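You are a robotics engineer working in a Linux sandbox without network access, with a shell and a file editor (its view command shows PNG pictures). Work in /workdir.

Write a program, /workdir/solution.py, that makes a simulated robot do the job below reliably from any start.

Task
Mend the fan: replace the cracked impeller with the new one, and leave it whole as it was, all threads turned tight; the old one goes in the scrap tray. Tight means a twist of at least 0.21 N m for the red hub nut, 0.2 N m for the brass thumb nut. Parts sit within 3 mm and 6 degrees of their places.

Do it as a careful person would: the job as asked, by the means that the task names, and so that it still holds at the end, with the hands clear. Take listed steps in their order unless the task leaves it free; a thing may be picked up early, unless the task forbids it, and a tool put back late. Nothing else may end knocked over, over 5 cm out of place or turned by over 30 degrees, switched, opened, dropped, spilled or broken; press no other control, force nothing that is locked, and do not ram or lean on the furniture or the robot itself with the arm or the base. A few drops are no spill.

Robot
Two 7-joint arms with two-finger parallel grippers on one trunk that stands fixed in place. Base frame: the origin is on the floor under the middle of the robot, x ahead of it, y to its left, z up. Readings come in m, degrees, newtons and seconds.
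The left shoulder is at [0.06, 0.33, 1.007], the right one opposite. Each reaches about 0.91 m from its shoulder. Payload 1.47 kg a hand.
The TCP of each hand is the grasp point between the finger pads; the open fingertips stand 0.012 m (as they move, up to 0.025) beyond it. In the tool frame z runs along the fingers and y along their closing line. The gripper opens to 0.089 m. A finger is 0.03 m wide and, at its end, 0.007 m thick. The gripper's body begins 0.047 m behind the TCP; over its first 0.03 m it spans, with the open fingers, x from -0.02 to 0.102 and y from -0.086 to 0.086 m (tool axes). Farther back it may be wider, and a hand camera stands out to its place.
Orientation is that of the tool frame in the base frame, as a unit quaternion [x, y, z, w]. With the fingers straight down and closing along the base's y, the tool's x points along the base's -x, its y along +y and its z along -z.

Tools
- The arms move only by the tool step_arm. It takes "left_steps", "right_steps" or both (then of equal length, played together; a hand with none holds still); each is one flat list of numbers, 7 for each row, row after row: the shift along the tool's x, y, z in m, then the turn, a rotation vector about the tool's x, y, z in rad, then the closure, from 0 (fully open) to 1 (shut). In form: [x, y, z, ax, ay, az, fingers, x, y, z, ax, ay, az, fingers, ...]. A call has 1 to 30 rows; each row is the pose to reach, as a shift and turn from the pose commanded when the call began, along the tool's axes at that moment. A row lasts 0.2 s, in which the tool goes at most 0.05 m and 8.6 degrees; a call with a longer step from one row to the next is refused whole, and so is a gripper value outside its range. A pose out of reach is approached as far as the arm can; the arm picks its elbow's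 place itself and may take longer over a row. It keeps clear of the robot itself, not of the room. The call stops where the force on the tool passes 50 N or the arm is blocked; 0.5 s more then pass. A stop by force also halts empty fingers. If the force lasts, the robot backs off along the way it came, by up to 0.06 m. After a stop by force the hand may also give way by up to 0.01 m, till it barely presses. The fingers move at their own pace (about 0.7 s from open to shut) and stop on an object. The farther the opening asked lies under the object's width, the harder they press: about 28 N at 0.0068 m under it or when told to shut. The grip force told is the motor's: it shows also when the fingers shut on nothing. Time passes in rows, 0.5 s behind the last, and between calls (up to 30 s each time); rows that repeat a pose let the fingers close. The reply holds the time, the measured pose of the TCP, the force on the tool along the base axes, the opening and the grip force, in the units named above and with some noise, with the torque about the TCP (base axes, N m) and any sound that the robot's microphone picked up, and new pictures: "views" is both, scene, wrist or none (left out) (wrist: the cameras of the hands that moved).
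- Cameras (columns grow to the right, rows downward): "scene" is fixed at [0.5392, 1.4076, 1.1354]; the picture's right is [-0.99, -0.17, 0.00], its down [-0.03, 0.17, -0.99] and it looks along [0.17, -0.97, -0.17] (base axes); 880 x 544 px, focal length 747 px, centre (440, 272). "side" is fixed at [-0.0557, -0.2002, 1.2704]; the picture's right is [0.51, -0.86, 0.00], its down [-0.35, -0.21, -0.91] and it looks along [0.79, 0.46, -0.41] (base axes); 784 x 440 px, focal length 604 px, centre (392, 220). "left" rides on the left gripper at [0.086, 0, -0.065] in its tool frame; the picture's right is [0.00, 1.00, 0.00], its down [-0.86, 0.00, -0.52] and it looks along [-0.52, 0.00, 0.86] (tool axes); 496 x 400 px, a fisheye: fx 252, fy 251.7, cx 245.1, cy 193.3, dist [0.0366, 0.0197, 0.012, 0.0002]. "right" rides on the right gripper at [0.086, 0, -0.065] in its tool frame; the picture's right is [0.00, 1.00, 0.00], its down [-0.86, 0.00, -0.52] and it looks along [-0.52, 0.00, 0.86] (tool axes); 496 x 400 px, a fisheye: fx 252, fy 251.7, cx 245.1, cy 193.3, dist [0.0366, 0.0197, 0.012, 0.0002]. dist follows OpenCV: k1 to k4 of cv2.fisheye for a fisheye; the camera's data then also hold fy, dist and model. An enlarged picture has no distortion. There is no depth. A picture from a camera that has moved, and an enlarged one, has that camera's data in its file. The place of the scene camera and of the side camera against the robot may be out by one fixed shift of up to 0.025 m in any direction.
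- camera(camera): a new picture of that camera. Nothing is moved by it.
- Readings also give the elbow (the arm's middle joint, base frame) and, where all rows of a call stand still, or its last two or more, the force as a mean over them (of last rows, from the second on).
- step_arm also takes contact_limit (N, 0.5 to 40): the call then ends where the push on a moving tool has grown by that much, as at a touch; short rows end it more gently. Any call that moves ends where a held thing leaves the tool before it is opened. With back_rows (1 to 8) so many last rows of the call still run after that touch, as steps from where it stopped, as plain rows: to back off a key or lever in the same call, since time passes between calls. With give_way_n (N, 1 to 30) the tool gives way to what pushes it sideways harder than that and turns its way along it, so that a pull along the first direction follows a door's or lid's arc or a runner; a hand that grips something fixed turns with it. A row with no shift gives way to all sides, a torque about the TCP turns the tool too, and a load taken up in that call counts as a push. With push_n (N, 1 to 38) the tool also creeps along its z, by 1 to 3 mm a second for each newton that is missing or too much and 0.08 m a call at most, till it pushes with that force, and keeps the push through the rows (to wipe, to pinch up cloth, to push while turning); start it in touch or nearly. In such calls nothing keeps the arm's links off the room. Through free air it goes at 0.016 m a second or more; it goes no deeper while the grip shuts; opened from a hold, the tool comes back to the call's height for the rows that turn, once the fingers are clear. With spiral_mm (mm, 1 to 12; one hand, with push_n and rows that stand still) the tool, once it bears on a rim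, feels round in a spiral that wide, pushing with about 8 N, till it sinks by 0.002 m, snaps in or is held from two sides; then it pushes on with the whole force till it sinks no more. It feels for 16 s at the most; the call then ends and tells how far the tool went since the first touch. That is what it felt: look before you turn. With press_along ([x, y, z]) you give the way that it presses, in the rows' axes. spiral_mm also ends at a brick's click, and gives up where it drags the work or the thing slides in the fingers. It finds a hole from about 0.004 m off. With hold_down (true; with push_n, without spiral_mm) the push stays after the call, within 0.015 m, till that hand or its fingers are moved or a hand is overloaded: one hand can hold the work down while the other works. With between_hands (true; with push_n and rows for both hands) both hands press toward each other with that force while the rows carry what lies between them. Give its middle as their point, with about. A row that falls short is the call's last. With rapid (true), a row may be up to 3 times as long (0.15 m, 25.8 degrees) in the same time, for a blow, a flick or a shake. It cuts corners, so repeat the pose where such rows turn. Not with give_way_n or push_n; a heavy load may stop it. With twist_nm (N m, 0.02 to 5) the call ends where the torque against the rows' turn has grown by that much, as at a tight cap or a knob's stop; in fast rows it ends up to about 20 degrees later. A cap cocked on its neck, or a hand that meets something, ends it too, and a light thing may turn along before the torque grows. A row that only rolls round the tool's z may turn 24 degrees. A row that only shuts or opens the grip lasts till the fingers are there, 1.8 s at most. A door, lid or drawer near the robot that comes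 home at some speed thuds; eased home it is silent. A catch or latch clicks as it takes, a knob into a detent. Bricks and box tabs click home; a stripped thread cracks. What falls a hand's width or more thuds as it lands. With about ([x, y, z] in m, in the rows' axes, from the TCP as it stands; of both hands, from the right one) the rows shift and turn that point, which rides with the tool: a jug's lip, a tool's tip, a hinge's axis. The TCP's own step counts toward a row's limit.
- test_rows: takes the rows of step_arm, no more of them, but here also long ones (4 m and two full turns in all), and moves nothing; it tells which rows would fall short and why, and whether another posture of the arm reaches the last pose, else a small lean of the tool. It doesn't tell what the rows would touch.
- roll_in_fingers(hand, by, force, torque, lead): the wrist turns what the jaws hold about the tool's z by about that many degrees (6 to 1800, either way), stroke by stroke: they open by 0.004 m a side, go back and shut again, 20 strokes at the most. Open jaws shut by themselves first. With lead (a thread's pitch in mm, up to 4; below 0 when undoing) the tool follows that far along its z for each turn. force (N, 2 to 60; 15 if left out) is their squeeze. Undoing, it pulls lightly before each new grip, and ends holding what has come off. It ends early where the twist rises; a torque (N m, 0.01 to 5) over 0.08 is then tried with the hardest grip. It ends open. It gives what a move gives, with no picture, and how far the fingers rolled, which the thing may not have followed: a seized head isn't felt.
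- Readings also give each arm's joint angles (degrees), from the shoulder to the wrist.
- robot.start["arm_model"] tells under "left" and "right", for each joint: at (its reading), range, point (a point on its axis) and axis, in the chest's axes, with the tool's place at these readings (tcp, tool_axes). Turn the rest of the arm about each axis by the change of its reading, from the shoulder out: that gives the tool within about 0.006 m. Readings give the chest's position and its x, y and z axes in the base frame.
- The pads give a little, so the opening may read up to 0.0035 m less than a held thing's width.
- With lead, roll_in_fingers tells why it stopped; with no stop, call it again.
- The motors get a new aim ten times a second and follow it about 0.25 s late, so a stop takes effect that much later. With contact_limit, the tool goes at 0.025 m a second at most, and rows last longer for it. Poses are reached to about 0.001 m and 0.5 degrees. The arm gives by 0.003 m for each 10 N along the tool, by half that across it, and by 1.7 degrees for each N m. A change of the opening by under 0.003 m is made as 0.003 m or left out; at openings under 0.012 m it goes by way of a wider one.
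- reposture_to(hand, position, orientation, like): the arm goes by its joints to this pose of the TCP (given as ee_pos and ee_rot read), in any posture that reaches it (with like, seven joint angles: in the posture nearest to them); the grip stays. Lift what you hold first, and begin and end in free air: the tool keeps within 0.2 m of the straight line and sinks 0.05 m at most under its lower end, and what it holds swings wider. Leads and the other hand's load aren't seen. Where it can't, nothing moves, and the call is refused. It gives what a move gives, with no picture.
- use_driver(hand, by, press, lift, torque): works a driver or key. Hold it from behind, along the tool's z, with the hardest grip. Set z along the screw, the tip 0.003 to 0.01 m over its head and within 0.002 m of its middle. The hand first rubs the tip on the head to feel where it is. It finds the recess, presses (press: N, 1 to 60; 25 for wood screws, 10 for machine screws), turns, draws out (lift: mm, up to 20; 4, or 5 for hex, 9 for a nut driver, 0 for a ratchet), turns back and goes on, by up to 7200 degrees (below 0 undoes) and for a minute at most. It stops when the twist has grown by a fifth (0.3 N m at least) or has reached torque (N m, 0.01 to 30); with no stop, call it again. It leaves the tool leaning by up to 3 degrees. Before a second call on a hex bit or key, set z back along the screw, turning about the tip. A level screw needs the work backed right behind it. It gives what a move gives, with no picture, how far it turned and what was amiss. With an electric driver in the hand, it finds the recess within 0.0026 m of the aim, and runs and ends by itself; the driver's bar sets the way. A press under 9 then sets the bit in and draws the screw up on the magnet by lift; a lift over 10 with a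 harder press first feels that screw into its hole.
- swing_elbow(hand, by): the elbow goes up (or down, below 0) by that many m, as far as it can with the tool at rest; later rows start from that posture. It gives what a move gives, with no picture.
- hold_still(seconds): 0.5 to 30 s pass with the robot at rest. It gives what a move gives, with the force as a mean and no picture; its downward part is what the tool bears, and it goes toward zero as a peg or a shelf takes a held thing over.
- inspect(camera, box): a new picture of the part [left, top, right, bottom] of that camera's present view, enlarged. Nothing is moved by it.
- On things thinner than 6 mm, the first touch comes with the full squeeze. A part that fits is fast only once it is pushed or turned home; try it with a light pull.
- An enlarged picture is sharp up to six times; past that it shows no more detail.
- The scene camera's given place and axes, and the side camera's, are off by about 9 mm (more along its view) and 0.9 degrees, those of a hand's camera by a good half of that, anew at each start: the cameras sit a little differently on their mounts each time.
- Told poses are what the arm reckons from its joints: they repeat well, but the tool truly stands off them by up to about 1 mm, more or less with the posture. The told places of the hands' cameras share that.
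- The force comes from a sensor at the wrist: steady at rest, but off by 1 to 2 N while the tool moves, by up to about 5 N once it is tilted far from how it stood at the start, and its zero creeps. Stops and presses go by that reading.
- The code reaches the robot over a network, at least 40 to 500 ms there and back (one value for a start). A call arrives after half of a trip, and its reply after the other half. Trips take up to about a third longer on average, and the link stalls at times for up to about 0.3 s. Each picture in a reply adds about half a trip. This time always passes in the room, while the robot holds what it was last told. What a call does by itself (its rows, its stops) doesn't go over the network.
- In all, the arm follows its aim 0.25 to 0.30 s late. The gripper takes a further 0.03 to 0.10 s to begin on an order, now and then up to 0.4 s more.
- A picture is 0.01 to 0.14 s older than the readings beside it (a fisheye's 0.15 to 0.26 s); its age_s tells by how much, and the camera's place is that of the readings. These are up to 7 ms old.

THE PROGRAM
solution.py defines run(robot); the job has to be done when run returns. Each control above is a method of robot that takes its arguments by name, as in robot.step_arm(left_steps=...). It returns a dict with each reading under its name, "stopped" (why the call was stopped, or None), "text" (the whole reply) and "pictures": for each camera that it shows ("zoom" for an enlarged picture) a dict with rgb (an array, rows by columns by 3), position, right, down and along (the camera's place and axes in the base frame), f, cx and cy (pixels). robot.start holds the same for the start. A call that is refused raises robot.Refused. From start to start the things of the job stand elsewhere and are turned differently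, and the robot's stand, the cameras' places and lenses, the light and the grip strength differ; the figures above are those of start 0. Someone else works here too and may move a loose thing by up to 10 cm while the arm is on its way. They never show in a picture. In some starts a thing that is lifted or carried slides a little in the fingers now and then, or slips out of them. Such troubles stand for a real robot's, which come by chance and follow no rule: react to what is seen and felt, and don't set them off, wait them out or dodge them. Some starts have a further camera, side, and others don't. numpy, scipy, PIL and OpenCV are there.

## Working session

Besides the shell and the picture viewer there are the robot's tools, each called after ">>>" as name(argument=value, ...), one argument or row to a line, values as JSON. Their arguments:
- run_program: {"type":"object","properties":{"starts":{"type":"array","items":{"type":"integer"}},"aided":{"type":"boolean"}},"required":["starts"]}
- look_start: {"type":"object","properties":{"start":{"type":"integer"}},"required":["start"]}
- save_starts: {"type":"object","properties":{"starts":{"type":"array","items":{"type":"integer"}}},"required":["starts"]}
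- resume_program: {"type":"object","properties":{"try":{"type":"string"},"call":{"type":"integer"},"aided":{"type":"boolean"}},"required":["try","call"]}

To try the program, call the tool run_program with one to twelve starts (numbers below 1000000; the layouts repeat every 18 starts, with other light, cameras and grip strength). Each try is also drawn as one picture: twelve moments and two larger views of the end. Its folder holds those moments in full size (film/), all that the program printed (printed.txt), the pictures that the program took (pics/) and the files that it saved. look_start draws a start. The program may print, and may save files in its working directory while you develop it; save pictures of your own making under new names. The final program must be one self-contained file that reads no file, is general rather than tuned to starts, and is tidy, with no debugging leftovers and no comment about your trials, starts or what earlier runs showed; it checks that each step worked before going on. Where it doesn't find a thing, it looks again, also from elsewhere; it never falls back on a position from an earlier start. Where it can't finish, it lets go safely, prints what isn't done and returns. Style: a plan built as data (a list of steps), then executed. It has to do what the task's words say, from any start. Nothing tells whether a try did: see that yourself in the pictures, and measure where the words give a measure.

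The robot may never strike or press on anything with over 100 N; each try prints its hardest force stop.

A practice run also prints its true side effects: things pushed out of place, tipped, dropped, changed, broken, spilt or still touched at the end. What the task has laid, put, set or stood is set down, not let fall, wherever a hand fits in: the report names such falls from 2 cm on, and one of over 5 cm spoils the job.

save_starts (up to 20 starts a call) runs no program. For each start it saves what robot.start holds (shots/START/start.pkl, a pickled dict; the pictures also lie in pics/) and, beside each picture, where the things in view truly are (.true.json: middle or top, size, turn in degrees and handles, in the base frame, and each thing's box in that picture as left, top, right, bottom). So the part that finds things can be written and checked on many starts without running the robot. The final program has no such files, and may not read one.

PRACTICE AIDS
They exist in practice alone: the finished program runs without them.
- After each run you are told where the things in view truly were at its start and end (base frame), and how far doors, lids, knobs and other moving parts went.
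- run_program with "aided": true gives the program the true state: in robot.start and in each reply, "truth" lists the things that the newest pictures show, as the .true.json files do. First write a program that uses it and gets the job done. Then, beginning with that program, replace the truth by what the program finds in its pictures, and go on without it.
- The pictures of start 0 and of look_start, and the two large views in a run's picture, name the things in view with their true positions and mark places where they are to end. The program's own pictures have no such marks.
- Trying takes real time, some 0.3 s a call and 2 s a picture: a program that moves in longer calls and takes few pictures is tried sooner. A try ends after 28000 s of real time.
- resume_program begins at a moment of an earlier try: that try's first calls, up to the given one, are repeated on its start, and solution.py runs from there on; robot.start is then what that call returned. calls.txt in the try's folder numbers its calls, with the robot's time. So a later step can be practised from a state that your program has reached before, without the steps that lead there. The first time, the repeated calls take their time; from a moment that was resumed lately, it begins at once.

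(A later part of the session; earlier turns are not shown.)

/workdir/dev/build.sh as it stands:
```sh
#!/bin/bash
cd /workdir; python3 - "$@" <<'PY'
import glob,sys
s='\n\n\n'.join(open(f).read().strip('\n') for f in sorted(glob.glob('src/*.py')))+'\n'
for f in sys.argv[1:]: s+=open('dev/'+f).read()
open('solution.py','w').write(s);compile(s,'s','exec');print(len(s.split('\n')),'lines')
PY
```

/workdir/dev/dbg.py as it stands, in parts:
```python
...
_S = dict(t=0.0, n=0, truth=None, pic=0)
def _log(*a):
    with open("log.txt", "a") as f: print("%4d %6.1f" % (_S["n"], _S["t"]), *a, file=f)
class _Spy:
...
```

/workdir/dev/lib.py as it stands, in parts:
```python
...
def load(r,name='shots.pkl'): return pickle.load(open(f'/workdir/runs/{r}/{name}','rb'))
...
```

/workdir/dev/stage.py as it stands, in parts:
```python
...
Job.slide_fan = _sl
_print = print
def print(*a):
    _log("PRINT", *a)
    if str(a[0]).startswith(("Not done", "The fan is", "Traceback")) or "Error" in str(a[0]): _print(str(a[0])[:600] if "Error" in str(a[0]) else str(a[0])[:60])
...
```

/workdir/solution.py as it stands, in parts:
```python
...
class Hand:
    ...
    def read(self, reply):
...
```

>>> run_program(
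  starts=[36,39,41,42,44,45,47,50,51,53,38,49],
  aided=true,
)

```text
start 36: the program crashed; ended at 1 s after 2 calls; force stops 0; side effects: none; picture: runs/028_start36/film.png
truly, at the start (base frame, m): fan motor middle [0.667, 0.301, 0.806], turned -47.0 degrees; new impeller middle [0.599, 0.026, 0.754], turned -100.0 degrees; fan guard middle [0.673, 0.307, 0.866], turned -47.0 degrees; red hub nut middle [0.667, 0.301, 0.835], turned -47.0 degrees; brass thumb nut middle [0.729, 0.358, 0.867], turned -47.0 degrees; brass thumb nut middle [0.587, 0.326, 0.867], turned -47.0 degrees; brass thumb nut middle [0.685, 0.219, 0.867], turned -47.0 degrees; cracked impeller middle [0.667, 0.301, 0.814], turned -47.0 degrees; scrap top [0.786, -0.045, 0.744], turned -90.0 degrees
truly, at the end (base frame, m): fan motor middle [0.667, 0.301, 0.806], turned -47.0 degrees; new impeller middle [0.599, 0.026, 0.754], turned -100.0 degrees; fan guard middle [0.673, 0.307, 0.866], turned -47.0 degrees; red hub nut middle [0.667, 0.301, 0.835], turned -47.0 degrees; brass thumb nut middle [0.729, 0.358, 0.867], turned -47.0 degrees; brass thumb nut middle [0.587, 0.326, 0.867], turned -47.0 degrees; brass thumb nut middle [0.685, 0.219, 0.867], turned -47.0 degrees; cracked impeller middle [0.667, 0.301, 0.814], turned -47.0 degrees; scrap top [0.786, -0.045, 0.744], turned -90.0 degrees
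Traceback (most recent call last):
  File "solution.py", line 1294, in run
    try: _run(_Spy(robot))
         ~~~~^^^^^^^^^^^^^
  File "solution.py", line 1227, in run
    if not carry_out(job, step, troubles):
           ~~~~~~~~~^^^^^^^^^^^^^^^^^^^^^
  File "solution.py", line 1288, in carry_out
    _log("STEP", step)
    ~~~~^^^^^^^^^^^^^^
  File "solution.py", line 1240, in _log
    with open("log.txt", "a") as f: print("%4d %6.1f" % (_S["n"], _S["t"]), *a, file=f)
                                    ~~~~~^^^^^^^^^^^^^^^^^^^^^^^^^^^^^^^^^^^^^^^^^^^^^^
TypeError: print() got an unexpected keyword argument 'file'

During handling of the above exception, another exception occurred:

Traceback (most recent call last):
  File "solution.py", line 1295, in run
    except Exception: print(_tb.format_exc()[-900:])
                      ~~~~~^^^^^^^^^^^^^^^^^^^^^^^^^
  File "solution.py", line 1334, in print
    _log("PRINT", *a)
    ~~~~^^^^^^^^^^^^^
  File "solution.py", line 1240, in _log
    with open("log.txt", "a") as f: print("%4d %6.1f" % (_S["n"], _S["t"]), *a, file=f)
                                    ~~~~~^^^^^^^^^^^^^^^^^^^^^^^^^^^^^^^^^^^^^^^^^^^^^^
TypeError: print() got an unexpected keyword argument 'file'

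start 39: the program crashed; ended at 1 s after 2 calls; force stops 0; side effects: none; picture: runs/028_start39/film.png
truly, at the start (base frame, m): fan motor middle [0.593, 0.296, 0.806], turned -32.0 degrees; new impeller middle [0.49, 0.002, 0.754], turned 26.0 degrees; fan guard middle [0.597, 0.303, 0.866], turned -32.0 degrees; red hub nut middle [0.593, 0.296, 0.835], turned -32.0 degrees; brass thumb nut middle [0.637, 0.367, 0.867], turned -32.0 degrees; brass thumb nut middle [0.509, 0.298, 0.867], turned -32.0 degrees; brass thumb nut middle [0.633, 0.222, 0.867], turned -32.0 degrees; cracked impeller middle [0.592, 0.296, 0.814], turned -32.0 degrees; scrap top [0.716, -0.043, 0.744], turned 131.0 degrees
truly, at the end (base frame, m): fan motor middle [0.593, 0.296, 0.806], turned -32.0 degrees; new impeller middle [0.49, 0.002, 0.754], turned 26.0 degrees; fan guard middle [0.597, 0.303, 0.866], turned -32.0 degrees; red hub nut middle [0.593, 0.296, 0.835], turned -32.0 degrees; brass thumb nut middle [0.637, 0.367, 0.867], turned -32.0 degrees; brass thumb nut middle [0.509, 0.298, 0.867], turned -32.0 degrees; brass thumb nut middle [0.633, 0.222, 0.867], turned -32.0 degrees; cracked impeller middle [0.592, 0.296, 0.814], turned -32.0 degrees; scrap top [0.716, -0.043, 0.744], turned 131.0 degrees
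Traceback (most recent call last):
  File "solution.py", line 1294, in run
    try: _run(_Spy(robot))
         ~~~~^^^^^^^^^^^^^
  File "solution.py", line 1227, in run
    if not carry_out(job, step, troubles):
           ~~~~~~~~~^^^^^^^^^^^^^^^^^^^^^
  File "solution.py", line 1288, in carry_out
    _log("STEP", step)
    ~~~~^^^^^^^^^^^^^^
  File "solution.py", line 1240, in _log
    with open("log.txt", "a") as f: print("%4d %6.1f" % (_S["n"], _S["t"]), *a, file=f)
                                    ~~~~~^^^^^^^^^^^^^^^^^^^^^^^^^^^^^^^^^^^^^^^^^^^^^^
TypeError: print() got an unexpected keyword argument 'file'

During handling of the above exception, another exception occurred:

Traceback (most recent call last):
  File "solution.py", line 1295, in run
    except Exception: print(_tb.format_exc()[-900:])
                      ~~~~~^^^^^^^^^^^^^^^^^^^^^^^^^
  File "solution.py", line 1334, in print
    _log("PRINT", *a)
    ~~~~^^^^^^^^^^^^^
  File "solution.py", line 1240, in _log
    with open("log.txt", "a") as f: print("%4d %6.1f" % (_S["n"], _S["t"]), *a, file=f)
                                    ~~~~~^^^^^^^^^^^^^^^^^^^^^^^^^^^^^^^^^^^^^^^^^^^^^^
TypeError: print() got an unexpected keyword argument 'file'

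start 41: the program crashed; ended at 0 s after 2 calls; force stops 0; side effects: none; picture: runs/028_start41/film.png
truly, at the start (base frame, m): fan motor middle [0.515, 0.201, 0.806], turned -67.0 degrees; new impeller middle [0.369, -0.061, 0.754], turned 108.0 degrees; fan guard middle [0.524, 0.204, 0.866], turned -67.0 degrees; red hub nut middle [0.515, 0.201, 0.835], turned -67.0 degrees; brass thumb nut middle [0.593, 0.233, 0.867], turned -67.0 degrees; brass thumb nut middle [0.449, 0.252, 0.867], turned -67.0 degrees; brass thumb nut middle [0.505, 0.118, 0.867], turned -67.0 degrees; cracked impeller middle [0.515, 0.201, 0.814], turned -67.0 degrees; scrap top [0.586, -0.145, 0.744], turned -90.0 degrees; scrap tray middle [0.586, -0.145, 0.755], turned -90.0 degrees
truly, at the end (base frame, m): fan motor middle [0.515, 0.201, 0.806], turned -67.0 degrees; new impeller middle [0.369, -0.061, 0.754], turned 108.0 degrees; fan guard middle [0.524, 0.204, 0.866], turned -67.0 degrees; red hub nut middle [0.515, 0.201, 0.835], turned -67.0 degrees; brass thumb nut middle [0.593, 0.233, 0.867], turned -67.0 degrees; brass thumb nut middle [0.449, 0.252, 0.867], turned -67.0 degrees; brass thumb nut middle [0.505, 0.118, 0.867], turned -67.0 degrees; cracked impeller middle [0.515, 0.201, 0.814], turned -67.0 degrees; scrap top [0.586, -0.145, 0.744], turned -90.0 degrees; scrap tray middle [0.586, -0.145, 0.755], turned -90.0 degrees
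Traceback (most recent call last):
  File "solution.py", line 1294, in run
    try: _run(_Spy(robot))
         ~~~~^^^^^^^^^^^^^
  File "solution.py", line 1227, in run
    if not carry_out(job, step, troubles):
           ~~~~~~~~~^^^^^^^^^^^^^^^^^^^^^
  File "solution.py", line 1288, in carry_out
    _log("STEP", step)
    ~~~~^^^^^^^^^^^^^^
  File "solution.py", line 1240, in _log
    with open("log.txt", "a") as f: print("%4d %6.1f" % (_S["n"], _S["t"]), *a, file=f)
                                    ~~~~~^^^^^^^^^^^^^^^^^^^^^^^^^^^^^^^^^^^^^^^^^^^^^^
TypeError: print() got an unexpected keyword argument 'file'

During handling of the above exception, another exception occurred:

Traceback (most recent call last):
  File "solution.py", line 1295, in run
    except Exception: print(_tb.format_exc()[-900:])
                      ~~~~~^^^^^^^^^^^^^^^^^^^^^^^^^
  File "solution.py", line 1334, in print
    _log("PRINT", *a)
    ~~~~^^^^^^^^^^^^^
  File "solution.py", line 1240, in _log
    with open("log.txt", "a") as f: print("%4d %6.1f" % (_S["n"], _S["t"]), *a, file=f)
                                    ~~~~~^^^^^^^^^^^^^^^^^^^^^^^^^^^^^^^^^^^^^^^^^^^^^^
TypeError: print() got an unexpected keyword argument 'file'

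start 42: the program crashed; ended at 1 s after 2 calls; force stops 0; side effects: none; picture: runs/028_start42/film.png
truly, at the start (base frame, m): fan motor middle [0.59, 0.348, 0.806], turned -107.0 degrees; new impeller middle [0.452, 0.12, 0.754], turned 164.0 degrees; fan guard middle [0.599, 0.345, 0.866], turned -107.0 degrees; red hub nut middle [0.59, 0.348, 0.835], turned -107.0 degrees; brass thumb nut middle [0.67, 0.323, 0.867], turned -107.0 degrees; brass thumb nut middle [0.572, 0.43, 0.867], turned -107.0 degrees; brass thumb nut middle [0.528, 0.291, 0.867], turned -107.0 degrees; cracked impeller middle [0.59, 0.348, 0.814], turned -107.0 degrees; scrap top [0.636, -0.095, 0.744], turned -90.0 degrees; scrap tray middle [0.636, -0.095, 0.755], turned -90.0 degrees
truly, at the end (base frame, m): fan motor middle [0.59, 0.348, 0.806], turned -107.0 degrees; new impeller middle [0.452, 0.12, 0.754], turned 164.0 degrees; fan guard middle [0.599, 0.345, 0.866], turned -107.0 degrees; red hub nut middle [0.59, 0.348, 0.835], turned -107.0 degrees; brass thumb nut middle [0.67, 0.323, 0.867], turned -107.0 degrees; brass thumb nut middle [0.572, 0.43, 0.867], turned -107.0 degrees; brass thumb nut middle [0.528, 0.291, 0.867], turned -107.0 degrees; cracked impeller middle [0.59, 0.348, 0.814], turned -107.0 degrees; scrap top [0.636, -0.095, 0.744], turned -90.0 degrees; scrap tray middle [0.636, -0.095, 0.755], turned -90.0 degrees
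Traceback (most recent call last):
  File "solution.py", line 1294, in run
    try: _run(_Spy(robot))
         ~~~~^^^^^^^^^^^^^
  File "solution.py", line 1227, in run
    if not carry_out(job, step, troubles):
           ~~~~~~~~~^^^^^^^^^^^^^^^^^^^^^
  File "solution.py", line 1288, in carry_out
    _log("STEP", step)
    ~~~~^^^^^^^^^^^^^^
  File "solution.py", line 1240, in _log
    with open("log.txt", "a") as f: print("%4d %6.1f" % (_S["n"], _S["t"]), *a, file=f)
                                    ~~~~~^^^^^^^^^^^^^^^^^^^^^^^^^^^^^^^^^^^^^^^^^^^^^^
TypeError: print() got an unexpected keyword argument 'file'

During handling of the above exception, another exception occurred:

Traceback (most recent call last):
  File "solution.py", line 1295, in run
    except Exception: print(_tb.format_exc()[-900:])
                      ~~~~~^^^^^^^^^^^^^^^^^^^^^^^^^
  File "solution.py", line 1334, in print
    _log("PRINT", *a)
    ~~~~^^^^^^^^^^^^^
  File "solution.py", line 1240, in _log
    with open("log.txt", "a") as f: print("%4d %6.1f" % (_S["n"], _S["t"]), *a, file=f)
                                    ~~~~~^^^^^^^^^^^^^^^^^^^^^^^^^^^^^^^^^^^^^^^^^^^^^^
TypeError: print() got an unexpected keyword argument 'file'

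start 44: the program crashed; ended at 0 s after 2 calls; force stops 0; side effects: none; picture: runs/028_start44/film.png
truly, at the start (base frame, m): fan motor middle [0.48, 0.031, 0.806], turned -109.0 degrees; new impeller middle [0.356, -0.231, 0.754], turned -58.0 degrees; fan guard middle [0.488, 0.029, 0.866], turned -109.0 degrees; red hub nut middle [0.48, 0.031, 0.835], turned -109.0 degrees; brass thumb nut middle [0.56, 0.004, 0.867], turned -109.0 degrees; brass thumb nut middle [0.464, 0.114, 0.867], turned -109.0 degrees; brass thumb nut middle [0.417, -0.024, 0.867], turned -109.0 degrees; cracked impeller middle [0.48, 0.032, 0.814], turned -109.0 degrees; scrap top [0.586, -0.195, 0.744], turned -90.0 degrees; scrap tray middle [0.586, -0.195, 0.755], turned -90.0 degrees
truly, at the end (base frame, m): fan motor middle [0.48, 0.031, 0.806], turned -109.0 degrees; new impeller middle [0.356, -0.231, 0.754], turned -58.0 degrees; fan guard middle [0.488, 0.029, 0.866], turned -109.0 degrees; red hub nut middle [0.48, 0.031, 0.835], turned -109.0 degrees; brass thumb nut middle [0.56, 0.004, 0.867], turned -109.0 degrees; brass thumb nut middle [0.464, 0.114, 0.867], turned -109.0 degrees; brass thumb nut middle [0.417, -0.024, 0.867], turned -109.0 degrees; cracked impeller middle [0.48, 0.032, 0.814], turned -109.0 degrees; scrap top [0.586, -0.195, 0.744], turned -90.0 degrees; scrap tray middle [0.586, -0.195, 0.755], turned -90.0 degrees
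Traceback (most recent call last):
  File "solution.py", line 1294, in run
    try: _run(_Spy(robot))
         ~~~~^^^^^^^^^^^^^
  File "solution.py", line 1227, in run
    if not carry_out(job, step, troubles):
           ~~~~~~~~~^^^^^^^^^^^^^^^^^^^^^
  File "solution.py", line 1288, in carry_out
    _log("STEP", step)
    ~~~~^^^^^^^^^^^^^^
  File "solution.py", line 1240, in _log
    with open("log.txt", "a") as f: print("%4d %6.1f" % (_S["n"], _S["t"]), *a, file=f)
                                    ~~~~~^^^^^^^^^^^^^^^^^^^^^^^^^^^^^^^^^^^^^^^^^^^^^^
TypeError: print() got an unexpected keyword argument 'file'

During handling of the above exception, another exception occurred:

Traceback (most recent call last):
  File "solution.py", line 1295, in run
    except Exception: print(_tb.format_exc()[-900:])
                      ~~~~~^^^^^^^^^^^^^^^^^^^^^^^^^
  File "solution.py", line 1334, in print
    _log("PRINT", *a)
    ~~~~^^^^^^^^^^^^^
  File "solution.py", line 1240, in _log
    with open("log.txt", "a") as f: print("%4d %6.1f" % (_S["n"], _S["t"]), *a, file=f)
                                    ~~~~~^^^^^^^^^^^^^^^^^^^^^^^^^^^^^^^^^^^^^^^^^^^^^^
TypeError: print() got an unexpected keyword argument 'file'

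start 45: the program crashed; ended at 1 s after 2 calls; force stops 0; side effects: none; picture: runs/028_start45/film.png
truly, at the start (base frame, m): fan motor middle [0.559, 0.204, 0.806], turned -41.0 degrees; new impeller middle [0.484, -0.096, 0.754], turned -25.0 degrees; fan guard middle [0.565, 0.211, 0.866], turned -41.0 degrees; red hub nut middle [0.559, 0.204, 0.835], turned -41.0 degrees; brass thumb nut middle [0.615, 0.267, 0.867], turned -41.0 degrees; brass thumb nut middle [0.477, 0.22, 0.867], turned -41.0 degrees; brass thumb nut middle [0.587, 0.125, 0.867], turned -41.0 degrees; cracked impeller middle [0.559, 0.204, 0.814], turned -41.0 degrees; scrap top [0.686, -0.145, 0.744], turned -90.0 degrees; scrap tray middle [0.686, -0.145, 0.755], turned -90.0 degrees
truly, at the end (base frame, m): fan motor middle [0.559, 0.204, 0.806], turned -41.0 degrees; new impeller middle [0.484, -0.096, 0.754], turned -25.0 degrees; fan guard middle [0.565, 0.211, 0.866], turned -41.0 degrees; red hub nut middle [0.559, 0.204, 0.835], turned -41.0 degrees; brass thumb nut middle [0.615, 0.267, 0.867], turned -41.0 degrees; brass thumb nut middle [0.477, 0.22, 0.867], turned -41.0 degrees; brass thumb nut middle [0.587, 0.125, 0.867], turned -41.0 degrees; cracked impeller middle [0.559, 0.204, 0.814], turned -41.0 degrees; scrap top [0.686, -0.145, 0.744], turned -90.0 degrees; scrap tray middle [0.686, -0.145, 0.755], turned -90.0 degrees
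Traceback (most recent call last):
  File "solution.py", line 1294, in run
    try: _run(_Spy(robot))
         ~~~~^^^^^^^^^^^^^
  File "solution.py", line 1227, in run
    if not carry_out(job, step, troubles):
           ~~~~~~~~~^^^^^^^^^^^^^^^^^^^^^
  File "solution.py", line 1288, in carry_out
    _log("STEP", step)
    ~~~~^^^^^^^^^^^^^^
  File "solution.py", line 1240, in _log
    with open("log.txt", "a") as f: print("%4d %6.1f" % (_S["n"], _S["t"]), *a, file=f)
                                    ~~~~~^^^^^^^^^^^^^^^^^^^^^^^^^^^^^^^^^^^^^^^^^^^^^^
TypeError: print() got an unexpected keyword argument 'file'

During handling of the above exception, another exception occurred:

Traceback (most recent call last):
  File "solution.py", line 1295, in run
    except Exception: print(_tb.format_exc()[-900:])
                      ~~~~~^^^^^^^^^^^^^^^^^^^^^^^^^
  File "solution.py", line 1334, in print
    _log("PRINT", *a)
    ~~~~^^^^^^^^^^^^^
  File "solution.py", line 1240, in _log
    with open("log.txt", "a") as f: print("%4d %6.1f" % (_S["n"], _S["t"]), *a, file=f)
                                    ~~~~~^^^^^^^^^^^^^^^^^^^^^^^^^^^^^^^^^^^^^^^^^^^^^^
TypeError: print() got an unexpected keyword argument 'file'

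start 47: the program crashed; ended at 0 s after 2 calls; force stops 0; side effects: none; picture: runs/028_start47/film.png
truly, at the start (base frame, m): fan motor middle [0.615, 0.264, 0.806], turned -64.0 degrees; new impeller middle [0.447, 0.028, 0.754], turned -121.0 degrees; fan guard middle [0.623, 0.267, 0.866], turned -64.0 degrees; red hub nut middle [0.615, 0.264, 0.835], turned -64.0 degrees; brass thumb nut middle [0.691, 0.301, 0.867], turned -64.0 degrees; brass thumb nut middle [0.545, 0.31, 0.867], turned -64.0 degrees; brass thumb nut middle [0.61, 0.18, 0.867], turned -64.0 degrees; cracked impeller middle [0.615, 0.264, 0.814], turned -64.0 degrees; scrap top [0.647, -0.054, 0.744], turned -86.0 degrees; scrap tray middle [0.647, -0.054, 0.755], turned -86.0 degrees
truly, at the end (base frame, m): fan motor middle [0.615, 0.264, 0.806], turned -64.0 degrees; new impeller middle [0.447, 0.028, 0.754], turned -121.0 degrees; fan guard middle [0.623, 0.267, 0.866], turned -64.0 degrees; red hub nut middle [0.615, 0.264, 0.835], turned -64.0 degrees; brass thumb nut middle [0.691, 0.301, 0.867], turned -64.0 degrees; brass thumb nut middle [0.545, 0.31, 0.867], turned -64.0 degrees; brass thumb nut middle [0.61, 0.18, 0.867], turned -64.0 degrees; cracked impeller middle [0.615, 0.264, 0.814], turned -64.0 degrees; scrap top [0.647, -0.054, 0.744], turned -86.0 degrees; scrap tray middle [0.647, -0.054, 0.755], turned -86.0 degrees
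Traceback (most recent call last):
  File "solution.py", line 1294, in run
    try: _run(_Spy(robot))
         ~~~~^^^^^^^^^^^^^
  File "solution.py", line 1227, in run
    if not carry_out(job, step, troubles):
           ~~~~~~~~~^^^^^^^^^^^^^^^^^^^^^
  File "solution.py", line 1288, in carry_out
    _log("STEP", step)
    ~~~~^^^^^^^^^^^^^^
  File "solution.py", line 1240, in _log
    with open("log.txt", "a") as f: print("%4d %6.1f" % (_S["n"], _S["t"]), *a, file=f)
                                    ~~~~~^^^^^^^^^^^^^^^^^^^^^^^^^^^^^^^^^^^^^^^^^^^^^^
TypeError: print() got an unexpected keyword argument 'file'

During handling of the above exception, another exception occurred:

Traceback (most recent call last):
  File "solution.py", line 1295, in run
    except Exception: print(_tb.format_exc()[-900:])
                      ~~~~~^^^^^^^^^^^^^^^^^^^^^^^^^
  File "solution.py", line 1334, in print
    _log("PRINT", *a)
    ~~~~^^^^^^^^^^^^^
  File "solution.py", line 1240, in _log
    with open("log.txt", "a") as f: print("%4d %6.1f" % (_S["n"], _S["t"]), *a, file=f)
                                    ~~~~~^^^^^^^^^^^^^^^^^^^^^^^^^^^^^^^^^^^^^^^^^^^^^^
TypeError: print() got an unexpected keyword argument 'file'

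start 50: the program crashed; ended at 1 s after 2 calls; force stops 0; side effects: none; picture: runs/028_start50/film.png
truly, at the start (base frame, m): fan motor middle [0.615, 0.126, 0.806], turned -138.0 degrees; new impeller middle [0.507, -0.1, 0.754], turned -2.0 degrees; fan guard middle [0.621, 0.119, 0.866], turned -138.0 degrees; red hub nut middle [0.615, 0.126, 0.835], turned -138.0 degrees; brass thumb nut middle [0.672, 0.063, 0.867], turned -138.0 degrees; brass thumb nut middle [0.641, 0.206, 0.867], turned -138.0 degrees; brass thumb nut middle [0.533, 0.108, 0.867], turned -138.0 degrees; cracked impeller middle [0.616, 0.126, 0.814], turned -138.0 degrees; scrap top [0.461, -0.296, 0.744], turned -16.0 degrees; scrap tray middle [0.461, -0.296, 0.755], turned -16.0 degrees
truly, at the end (base frame, m): fan motor middle [0.615, 0.126, 0.806], turned -138.0 degrees; new impeller middle [0.507, -0.1, 0.754], turned -2.0 degrees; fan guard middle [0.621, 0.119, 0.866], turned -138.0 degrees; red hub nut middle [0.615, 0.126, 0.835], turned -138.0 degrees; brass thumb nut middle [0.672, 0.063, 0.867], turned -138.0 degrees; brass thumb nut middle [0.641, 0.206, 0.867], turned -138.0 degrees; brass thumb nut middle [0.533, 0.108, 0.867], turned -138.0 degrees; cracked impeller middle [0.616, 0.126, 0.814], turned -138.0 degrees; scrap top [0.461, -0.296, 0.744], turned -16.0 degrees; scrap tray middle [0.461, -0.296, 0.755], turned -16.0 degrees
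Traceback (most recent call last):
  File "solution.py", line 1294, in run
    try: _run(_Spy(robot))
         ~~~~^^^^^^^^^^^^^
  File "solution.py", line 1227, in run
    if not carry_out(job, step, troubles):
           ~~~~~~~~~^^^^^^^^^^^^^^^^^^^^^
  File "solution.py", line 1288, in carry_out
    _log("STEP", step)
    ~~~~^^^^^^^^^^^^^^
  File "solution.py", line 1240, in _log
    with open("log.txt", "a") as f: print("%4d %6.1f" % (_S["n"], _S["t"]), *a, file=f)
                                    ~~~~~^^^^^^^^^^^^^^^^^^^^^^^^^^^^^^^^^^^^^^^^^^^^^^
TypeError: print() got an unexpected keyword argument 'file'

During handling of the above exception, another exception occurred:

Traceback (most recent call last):
  File "solution.py", line 1295, in run
    except Exception: print(_tb.format_exc()[-900:])
                      ~~~~~^^^^^^^^^^^^^^^^^^^^^^^^^
  File "solution.py", line 1334, in print
    _log("PRINT", *a)
    ~~~~^^^^^^^^^^^^^
  File "solution.py", line 1240, in _log
    with open("log.txt", "a") as f: print("%4d %6.1f" % (_S["n"], _S["t"]), *a, file=f)
                                    ~~~~~^^^^^^^^^^^^^^^^^^^^^^^^^^^^^^^^^^^^^^^^^^^^^^
TypeError: print() got an unexpected keyword argument 'file'

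start 51: the program crashed; ended at 1 s after 2 calls; force stops 0; side effects: none; picture: runs/028_start51/film.png
truly, at the start (base frame, m): fan motor middle [0.626, 0.197, 0.806], turned -133.0 degrees; new impeller middle [0.478, -0.053, 0.754], turned 39.0 degrees; fan guard middle [0.632, 0.191, 0.866], turned -133.0 degrees; red hub nut middle [0.626, 0.197, 0.835], turned -133.0 degrees; brass thumb nut middle [0.687, 0.139, 0.867], turned -133.0 degrees; brass thumb nut middle [0.645, 0.278, 0.867], turned -133.0 degrees; brass thumb nut middle [0.545, 0.172, 0.867], turned -133.0 degrees; cracked impeller middle [0.626, 0.197, 0.814], turned -133.0 degrees; scrap top [0.686, -0.095, 0.744], turned -90.0 degrees
truly, at the end (base frame, m): fan motor middle [0.626, 0.197, 0.806], turned -133.0 degrees; new impeller middle [0.478, -0.053, 0.754], turned 39.0 degrees; fan guard middle [0.632, 0.191, 0.866], turned -133.0 degrees; red hub nut middle [0.626, 0.197, 0.835], turned -133.0 degrees; brass thumb nut middle [0.687, 0.139, 0.867], turned -133.0 degrees; brass thumb nut middle [0.645, 0.278, 0.867], turned -133.0 degrees; brass thumb nut middle [0.545, 0.172, 0.867], turned -133.0 degrees; cracked impeller middle [0.626, 0.197, 0.814], turned -133.0 degrees; scrap top [0.686, -0.095, 0.744], turned -90.0 degrees
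Traceback (most recent call last):
  File "solution.py", line 1294, in run
    try: _run(_Spy(robot))
         ~~~~^^^^^^^^^^^^^
  File "solution.py", line 1227, in run
    if not carry_out(job, step, troubles):
           ~~~~~~~~~^^^^^^^^^^^^^^^^^^^^^
  File "solution.py", line 1288, in carry_out
    _log("STEP", step)
    ~~~~^^^^^^^^^^^^^^
  File "solution.py", line 1240, in _log
    with open("log.txt", "a") as f: print("%4d %6.1f" % (_S["n"], _S["t"]), *a, file=f)
                                    ~~~~~^^^^^^^^^^^^^^^^^^^^^^^^^^^^^^^^^^^^^^^^^^^^^^
TypeError: print() got an unexpected keyword argument 'file'

During handling of the above exception, another exception occurred:

Traceback (most recent call last):
  File "solution.py", line 1295, in run
    except Exception: print(_tb.format_exc()[-900:])
                      ~~~~~^^^^^^^^^^^^^^^^^^^^^^^^^
  File "solution.py", line 1334, in print
    _log("PRINT", *a)
    ~~~~^^^^^^^^^^^^^
  File "solution.py", line 1240, in _log
    with open("log.txt", "a") as f: print("%4d %6.1f" % (_S["n"], _S["t"]), *a, file=f)
                                    ~~~~~^^^^^^^^^^^^^^^^^^^^^^^^^^^^^^^^^^^^^^^^^^^^^^
TypeError: print() got an unexpected keyword argument 'file'

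start 53: the program crashed; ended at 1 s after 2 calls; force stops 0; side effects: none; picture: runs/028_start53/film.png
truly, at the start (base frame, m): fan motor middle [0.62, 0.321, 0.806], turned -86.0 degrees; new impeller middle [0.449, 0.057, 0.754], turned -158.0 degrees; fan guard middle [0.629, 0.321, 0.866], turned -86.0 degrees; red hub nut middle [0.62, 0.321, 0.835], turned -86.0 degrees; brass thumb nut middle [0.704, 0.326, 0.867], turned -86.0 degrees; brass thumb nut middle [0.574, 0.391, 0.867], turned -86.0 degrees; brass thumb nut middle [0.583, 0.245, 0.867], turned -86.0 degrees; cracked impeller middle [0.62, 0.321, 0.814], turned -86.0 degrees; scrap top [0.636, -0.045, 0.744], turned -90.0 degrees; scrap tray middle [0.636, -0.045, 0.755], turned -90.0 degrees
truly, at the end (base frame, m): fan motor middle [0.62, 0.321, 0.806], turned -86.0 degrees; new impeller middle [0.449, 0.057, 0.754], turned -158.0 degrees; fan guard middle [0.629, 0.321, 0.866], turned -86.0 degrees; red hub nut middle [0.62, 0.321, 0.835], turned -86.0 degrees; brass thumb nut middle [0.704, 0.326, 0.867], turned -86.0 degrees; brass thumb nut middle [0.574, 0.391, 0.867], turned -86.0 degrees; brass thumb nut middle [0.583, 0.245, 0.867], turned -86.0 degrees; cracked impeller middle [0.62, 0.321, 0.814], turned -86.0 degrees; scrap top [0.636, -0.045, 0.744], turned -90.0 degrees; scrap tray middle [0.636, -0.045, 0.755], turned -90.0 degrees
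Traceback (most recent call last):
  File "solution.py", line 1294, in run
    try: _run(_Spy(robot))
         ~~~~^^^^^^^^^^^^^
  File "solution.py", line 1227, in run
    if not carry_out(job, step, troubles):
           ~~~~~~~~~^^^^^^^^^^^^^^^^^^^^^
  File "solution.py", line 1288, in carry_out
    _log("STEP", step)
    ~~~~^^^^^^^^^^^^^^
  File "solution.py", line 1240, in _log
    with open("log.txt", "a") as f: print("%4d %6.1f" % (_S["n"], _S["t"]), *a, file=f)
                                    ~~~~~^^^^^^^^^^^^^^^^^^^^^^^^^^^^^^^^^^^^^^^^^^^^^^
TypeError: print() got an unexpected keyword argument 'file'

During handling of the above exception, another exception occurred:

Traceback (most recent call last):
  File "solution.py", line 1295, in run
    except Exception: print(_tb.format_exc()[-900:])
                      ~~~~~^^^^^^^^^^^^^^^^^^^^^^^^^
  File "solution.py", line 1334, in print
    _log("PRINT", *a)
    ~~~~^^^^^^^^^^^^^
  File "solution.py", line 1240, in _log
    with open("log.txt", "a") as f: print("%4d %6.1f" % (_S["n"], _S["t"]), *a, file=f)
                                    ~~~~~^^^^^^^^^^^^^^^^^^^^^^^^^^^^^^^^^^^^^^^^^^^^^^
TypeError: print() got an unexpected keyword argument 'file'

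start 38: the program crashed; ended at 1 s after 2 calls; force stops 0; side effects: none; picture: runs/028_start38/film.png
truly, at the start (base frame, m): fan motor middle [0.63, 0.061, 0.806], turned -137.0 degrees; new impeller middle [0.492, -0.209, 0.754], turned -5.0 degrees; fan guard middle [0.636, 0.054, 0.866], turned -137.0 degrees; red hub nut middle [0.63, 0.061, 0.835], turned -137.0 degrees; brass thumb nut middle [0.688, -0.001, 0.867], turned -137.0 degrees; brass thumb nut middle [0.655, 0.141, 0.867], turned -137.0 degrees; brass thumb nut middle [0.548, 0.042, 0.867], turned -137.0 degrees; cracked impeller middle [0.63, 0.061, 0.814], turned -137.0 degrees; scrap top [0.686, -0.245, 0.744], turned -90.0 degrees; scrap tray middle [0.686, -0.245, 0.755], turned -90.0 degrees
truly, at the end (base frame, m): fan motor middle [0.63, 0.061, 0.806], turned -137.0 degrees; new impeller middle [0.492, -0.209, 0.754], turned -5.0 degrees; fan guard middle [0.636, 0.054, 0.866], turned -137.0 degrees; red hub nut middle [0.63, 0.061, 0.835], turned -137.0 degrees; brass thumb nut middle [0.688, -0.001, 0.867], turned -137.0 degrees; brass thumb nut middle [0.655, 0.141, 0.867], turned -137.0 degrees; brass thumb nut middle [0.548, 0.042, 0.867], turned -137.0 degrees; cracked impeller middle [0.63, 0.061, 0.814], turned -137.0 degrees; scrap top [0.686, -0.245, 0.744], turned -90.0 degrees; scrap tray middle [0.686, -0.245, 0.755], turned -90.0 degrees
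Traceback (most recent call last):
  File "solution.py", line 1294, in run
    try: _run(_Spy(robot))
         ~~~~^^^^^^^^^^^^^
  File "solution.py", line 1227, in run
    if not carry_out(job, step, troubles):
           ~~~~~~~~~^^^^^^^^^^^^^^^^^^^^^
  File "solution.py", line 1288, in carry_out
    _log("STEP", step)
    ~~~~^^^^^^^^^^^^^^
  File "solution.py", line 1240, in _log
    with open("log.txt", "a") as f: print("%4d %6.1f" % (_S["n"], _S["t"]), *a, file=f)
                                    ~~~~~^^^^^^^^^^^^^^^^^^^^^^^^^^^^^^^^^^^^^^^^^^^^^^
TypeError: print() got an unexpected keyword argument 'file'

During handling of the above exception, another exception occurred:

Traceback (most recent call last):
  File "solution.py", line 1295, in run
    except Exception: print(_tb.format_exc()[-900:])
                      ~~~~~^^^^^^^^^^^^^^^^^^^^^^^^^
  File "solution.py", line 1334, in print
    _log("PRINT", *a)
    ~~~~^^^^^^^^^^^^^
  File "solution.py", line 1240, in _log
    with open("log.txt", "a") as f: print("%4d %6.1f" % (_S["n"], _S["t"]), *a, file=f)
                                    ~~~~~^^^^^^^^^^^^^^^^^^^^^^^^^^^^^^^^^^^^^^^^^^^^^^
TypeError: print() got an unexpected keyword argument 'file'

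start 49: the program crashed; ended at 1 s after 2 calls; force stops 0; side effects: none; picture: runs/028_start49/film.png
truly, at the start (base frame, m): fan motor middle [0.656, 0.119, 0.806], turned -65.0 degrees; new impeller middle [0.462, -0.16, 0.754], turned 65.0 degrees; fan guard middle [0.664, 0.123, 0.866], turned -65.0 degrees; red hub nut middle [0.656, 0.119, 0.835], turned -65.0 degrees; brass thumb nut middle [0.732, 0.155, 0.867], turned -65.0 degrees; brass thumb nut middle [0.587, 0.167, 0.867], turned -65.0 degrees; brass thumb nut middle [0.649, 0.035, 0.867], turned -65.0 degrees; cracked impeller middle [0.656, 0.119, 0.814], turned -65.0 degrees; scrap top [0.686, -0.245, 0.744], turned -90.0 degrees; scrap tray middle [0.686, -0.245, 0.755], turned -90.0 degrees
truly, at the end (base frame, m): fan motor middle [0.656, 0.119, 0.806], turned -65.0 degrees; new impeller middle [0.462, -0.16, 0.754], turned 65.0 degrees; fan guard middle [0.664, 0.123, 0.866], turned -65.0 degrees; red hub nut middle [0.656, 0.119, 0.835], turned -65.0 degrees; brass thumb nut middle [0.732, 0.155, 0.867], turned -65.0 degrees; brass thumb nut middle [0.587, 0.167, 0.867], turned -65.0 degrees; brass thumb nut middle [0.649, 0.035, 0.867], turned -65.0 degrees; cracked impeller middle [0.656, 0.119, 0.814], turned -65.0 degrees; scrap top [0.686, -0.245, 0.744], turned -90.0 degrees; scrap tray middle [0.686, -0.245, 0.755], turned -90.0 degrees
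Traceback (most recent call last):
  File "solution.py", line 1294, in run
    try: _run(_Spy(robot))
         ~~~~^^^^^^^^^^^^^
  File "solution.py", line 1227, in run
    if not carry_out(job, step, troubles):
           ~~~~~~~~~^^^^^^^^^^^^^^^^^^^^^
  File "solution.py", line 1288, in carry_out
    _log("STEP", step)
    ~~~~^^^^^^^^^^^^^^
  File "solution.py", line 1240, in _log
    with open("log.txt", "a") as f: print("%4d %6.1f" % (_S["n"], _S["t"]), *a, file=f)
                                    ~~~~~^^^^^^^^^^^^^^^^^^^^^^^^^^^^^^^^^^^^^^^^^^^^^^
TypeError: print() got an unexpected keyword argument 'file'

During handling of the above exception, another exception occurred:

Traceback (most recent call last):
  File "solution.py", line 1295, in run
    except Exception: print(_tb.format_exc()[-900:])
                      ~~~~~^^^^^^^^^^^^^^^^^^^^^^^^^
  File "solution.py", line 1334, in print
    _log("PRINT", *a)
    ~~~~^^^^^^^^^^^^^
  File "solution.py", line 1240, in _log
    with open("log.txt", "a") as f: print("%4d %6.1f" % (_S["n"], _S["t"]), *a, file=f)
                                    ~~~~~^^^^^^^^^^^^^^^^^^^^^^^^^^^^^^^^^^^^^^^^^^^^^^
TypeError: print() got an unexpected keyword argument 'file'
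```

```bash
cd /workdir/dev && python3 - <<'EOF'
s=open('dbg.py').read()
s=s.replace('def _log(*a):\n    with open("log.txt", "a") as f: print(','_print = print\ndef _log(*a):\n    with open("log.txt", "a") as f: _print(')
s=s.replace('except Exception: print(_tb.format_exc()[-900:])','except Exception: _log(_tb.format_exc()); _print(_tb.format_exc()[-200:])')
open('dbg.py','w').write(s)
s=open('stage.py').read().replace('_print = print\n','')
open('stage.py','w').write(s)
EOF
cat > smoke.py <<'EOF'
"""runs solution.py against a robot that never moves, and lists undefined names"""
import runpy,pickle,os,tempfile,ast,builtins
st=pickle.load(open('/workdir/shots/0/start.pkl','rb'))
class R:
    start=st
    class Refused(Exception): pass
    def __getattr__(s,n): return lambda **k: dict(st,stopped=None,text='')
os.chdir(tempfile.mkdtemp())
g=runpy.run_path('/workdir/solution.py')
names={n.id for n in ast.walk(ast.parse(open('/workdir/solution.py').read())) if isinstance(n,ast.Name) and isinstance(n.ctx,ast.Load)}
bound={n.id for n in ast.walk(ast.parse(open('/workdir/solution.py').read())) if isinstance(n,ast.Name) and not isinstance(n.ctx,ast.Load)}
for n in ast.walk(ast.parse(open('/workdir/solution.py').read())):
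    if isinstance(n,ast.arg): bound.add(n.arg)
    if isinstance(n,(ast.FunctionDef,ast.ExceptHandler)): bound.add(n.name)
print('undefined:',names-bound-set(g)-set(dir(builtins)))
g['run'](R())
EOF
./build.sh dbg.py stage.py && python3 smoke.py | tail -3 | cut -c1-200
```

```text
1337 lines
undefined: set()
Not done: survey; tune camera; look closer; draw fan near; m
```

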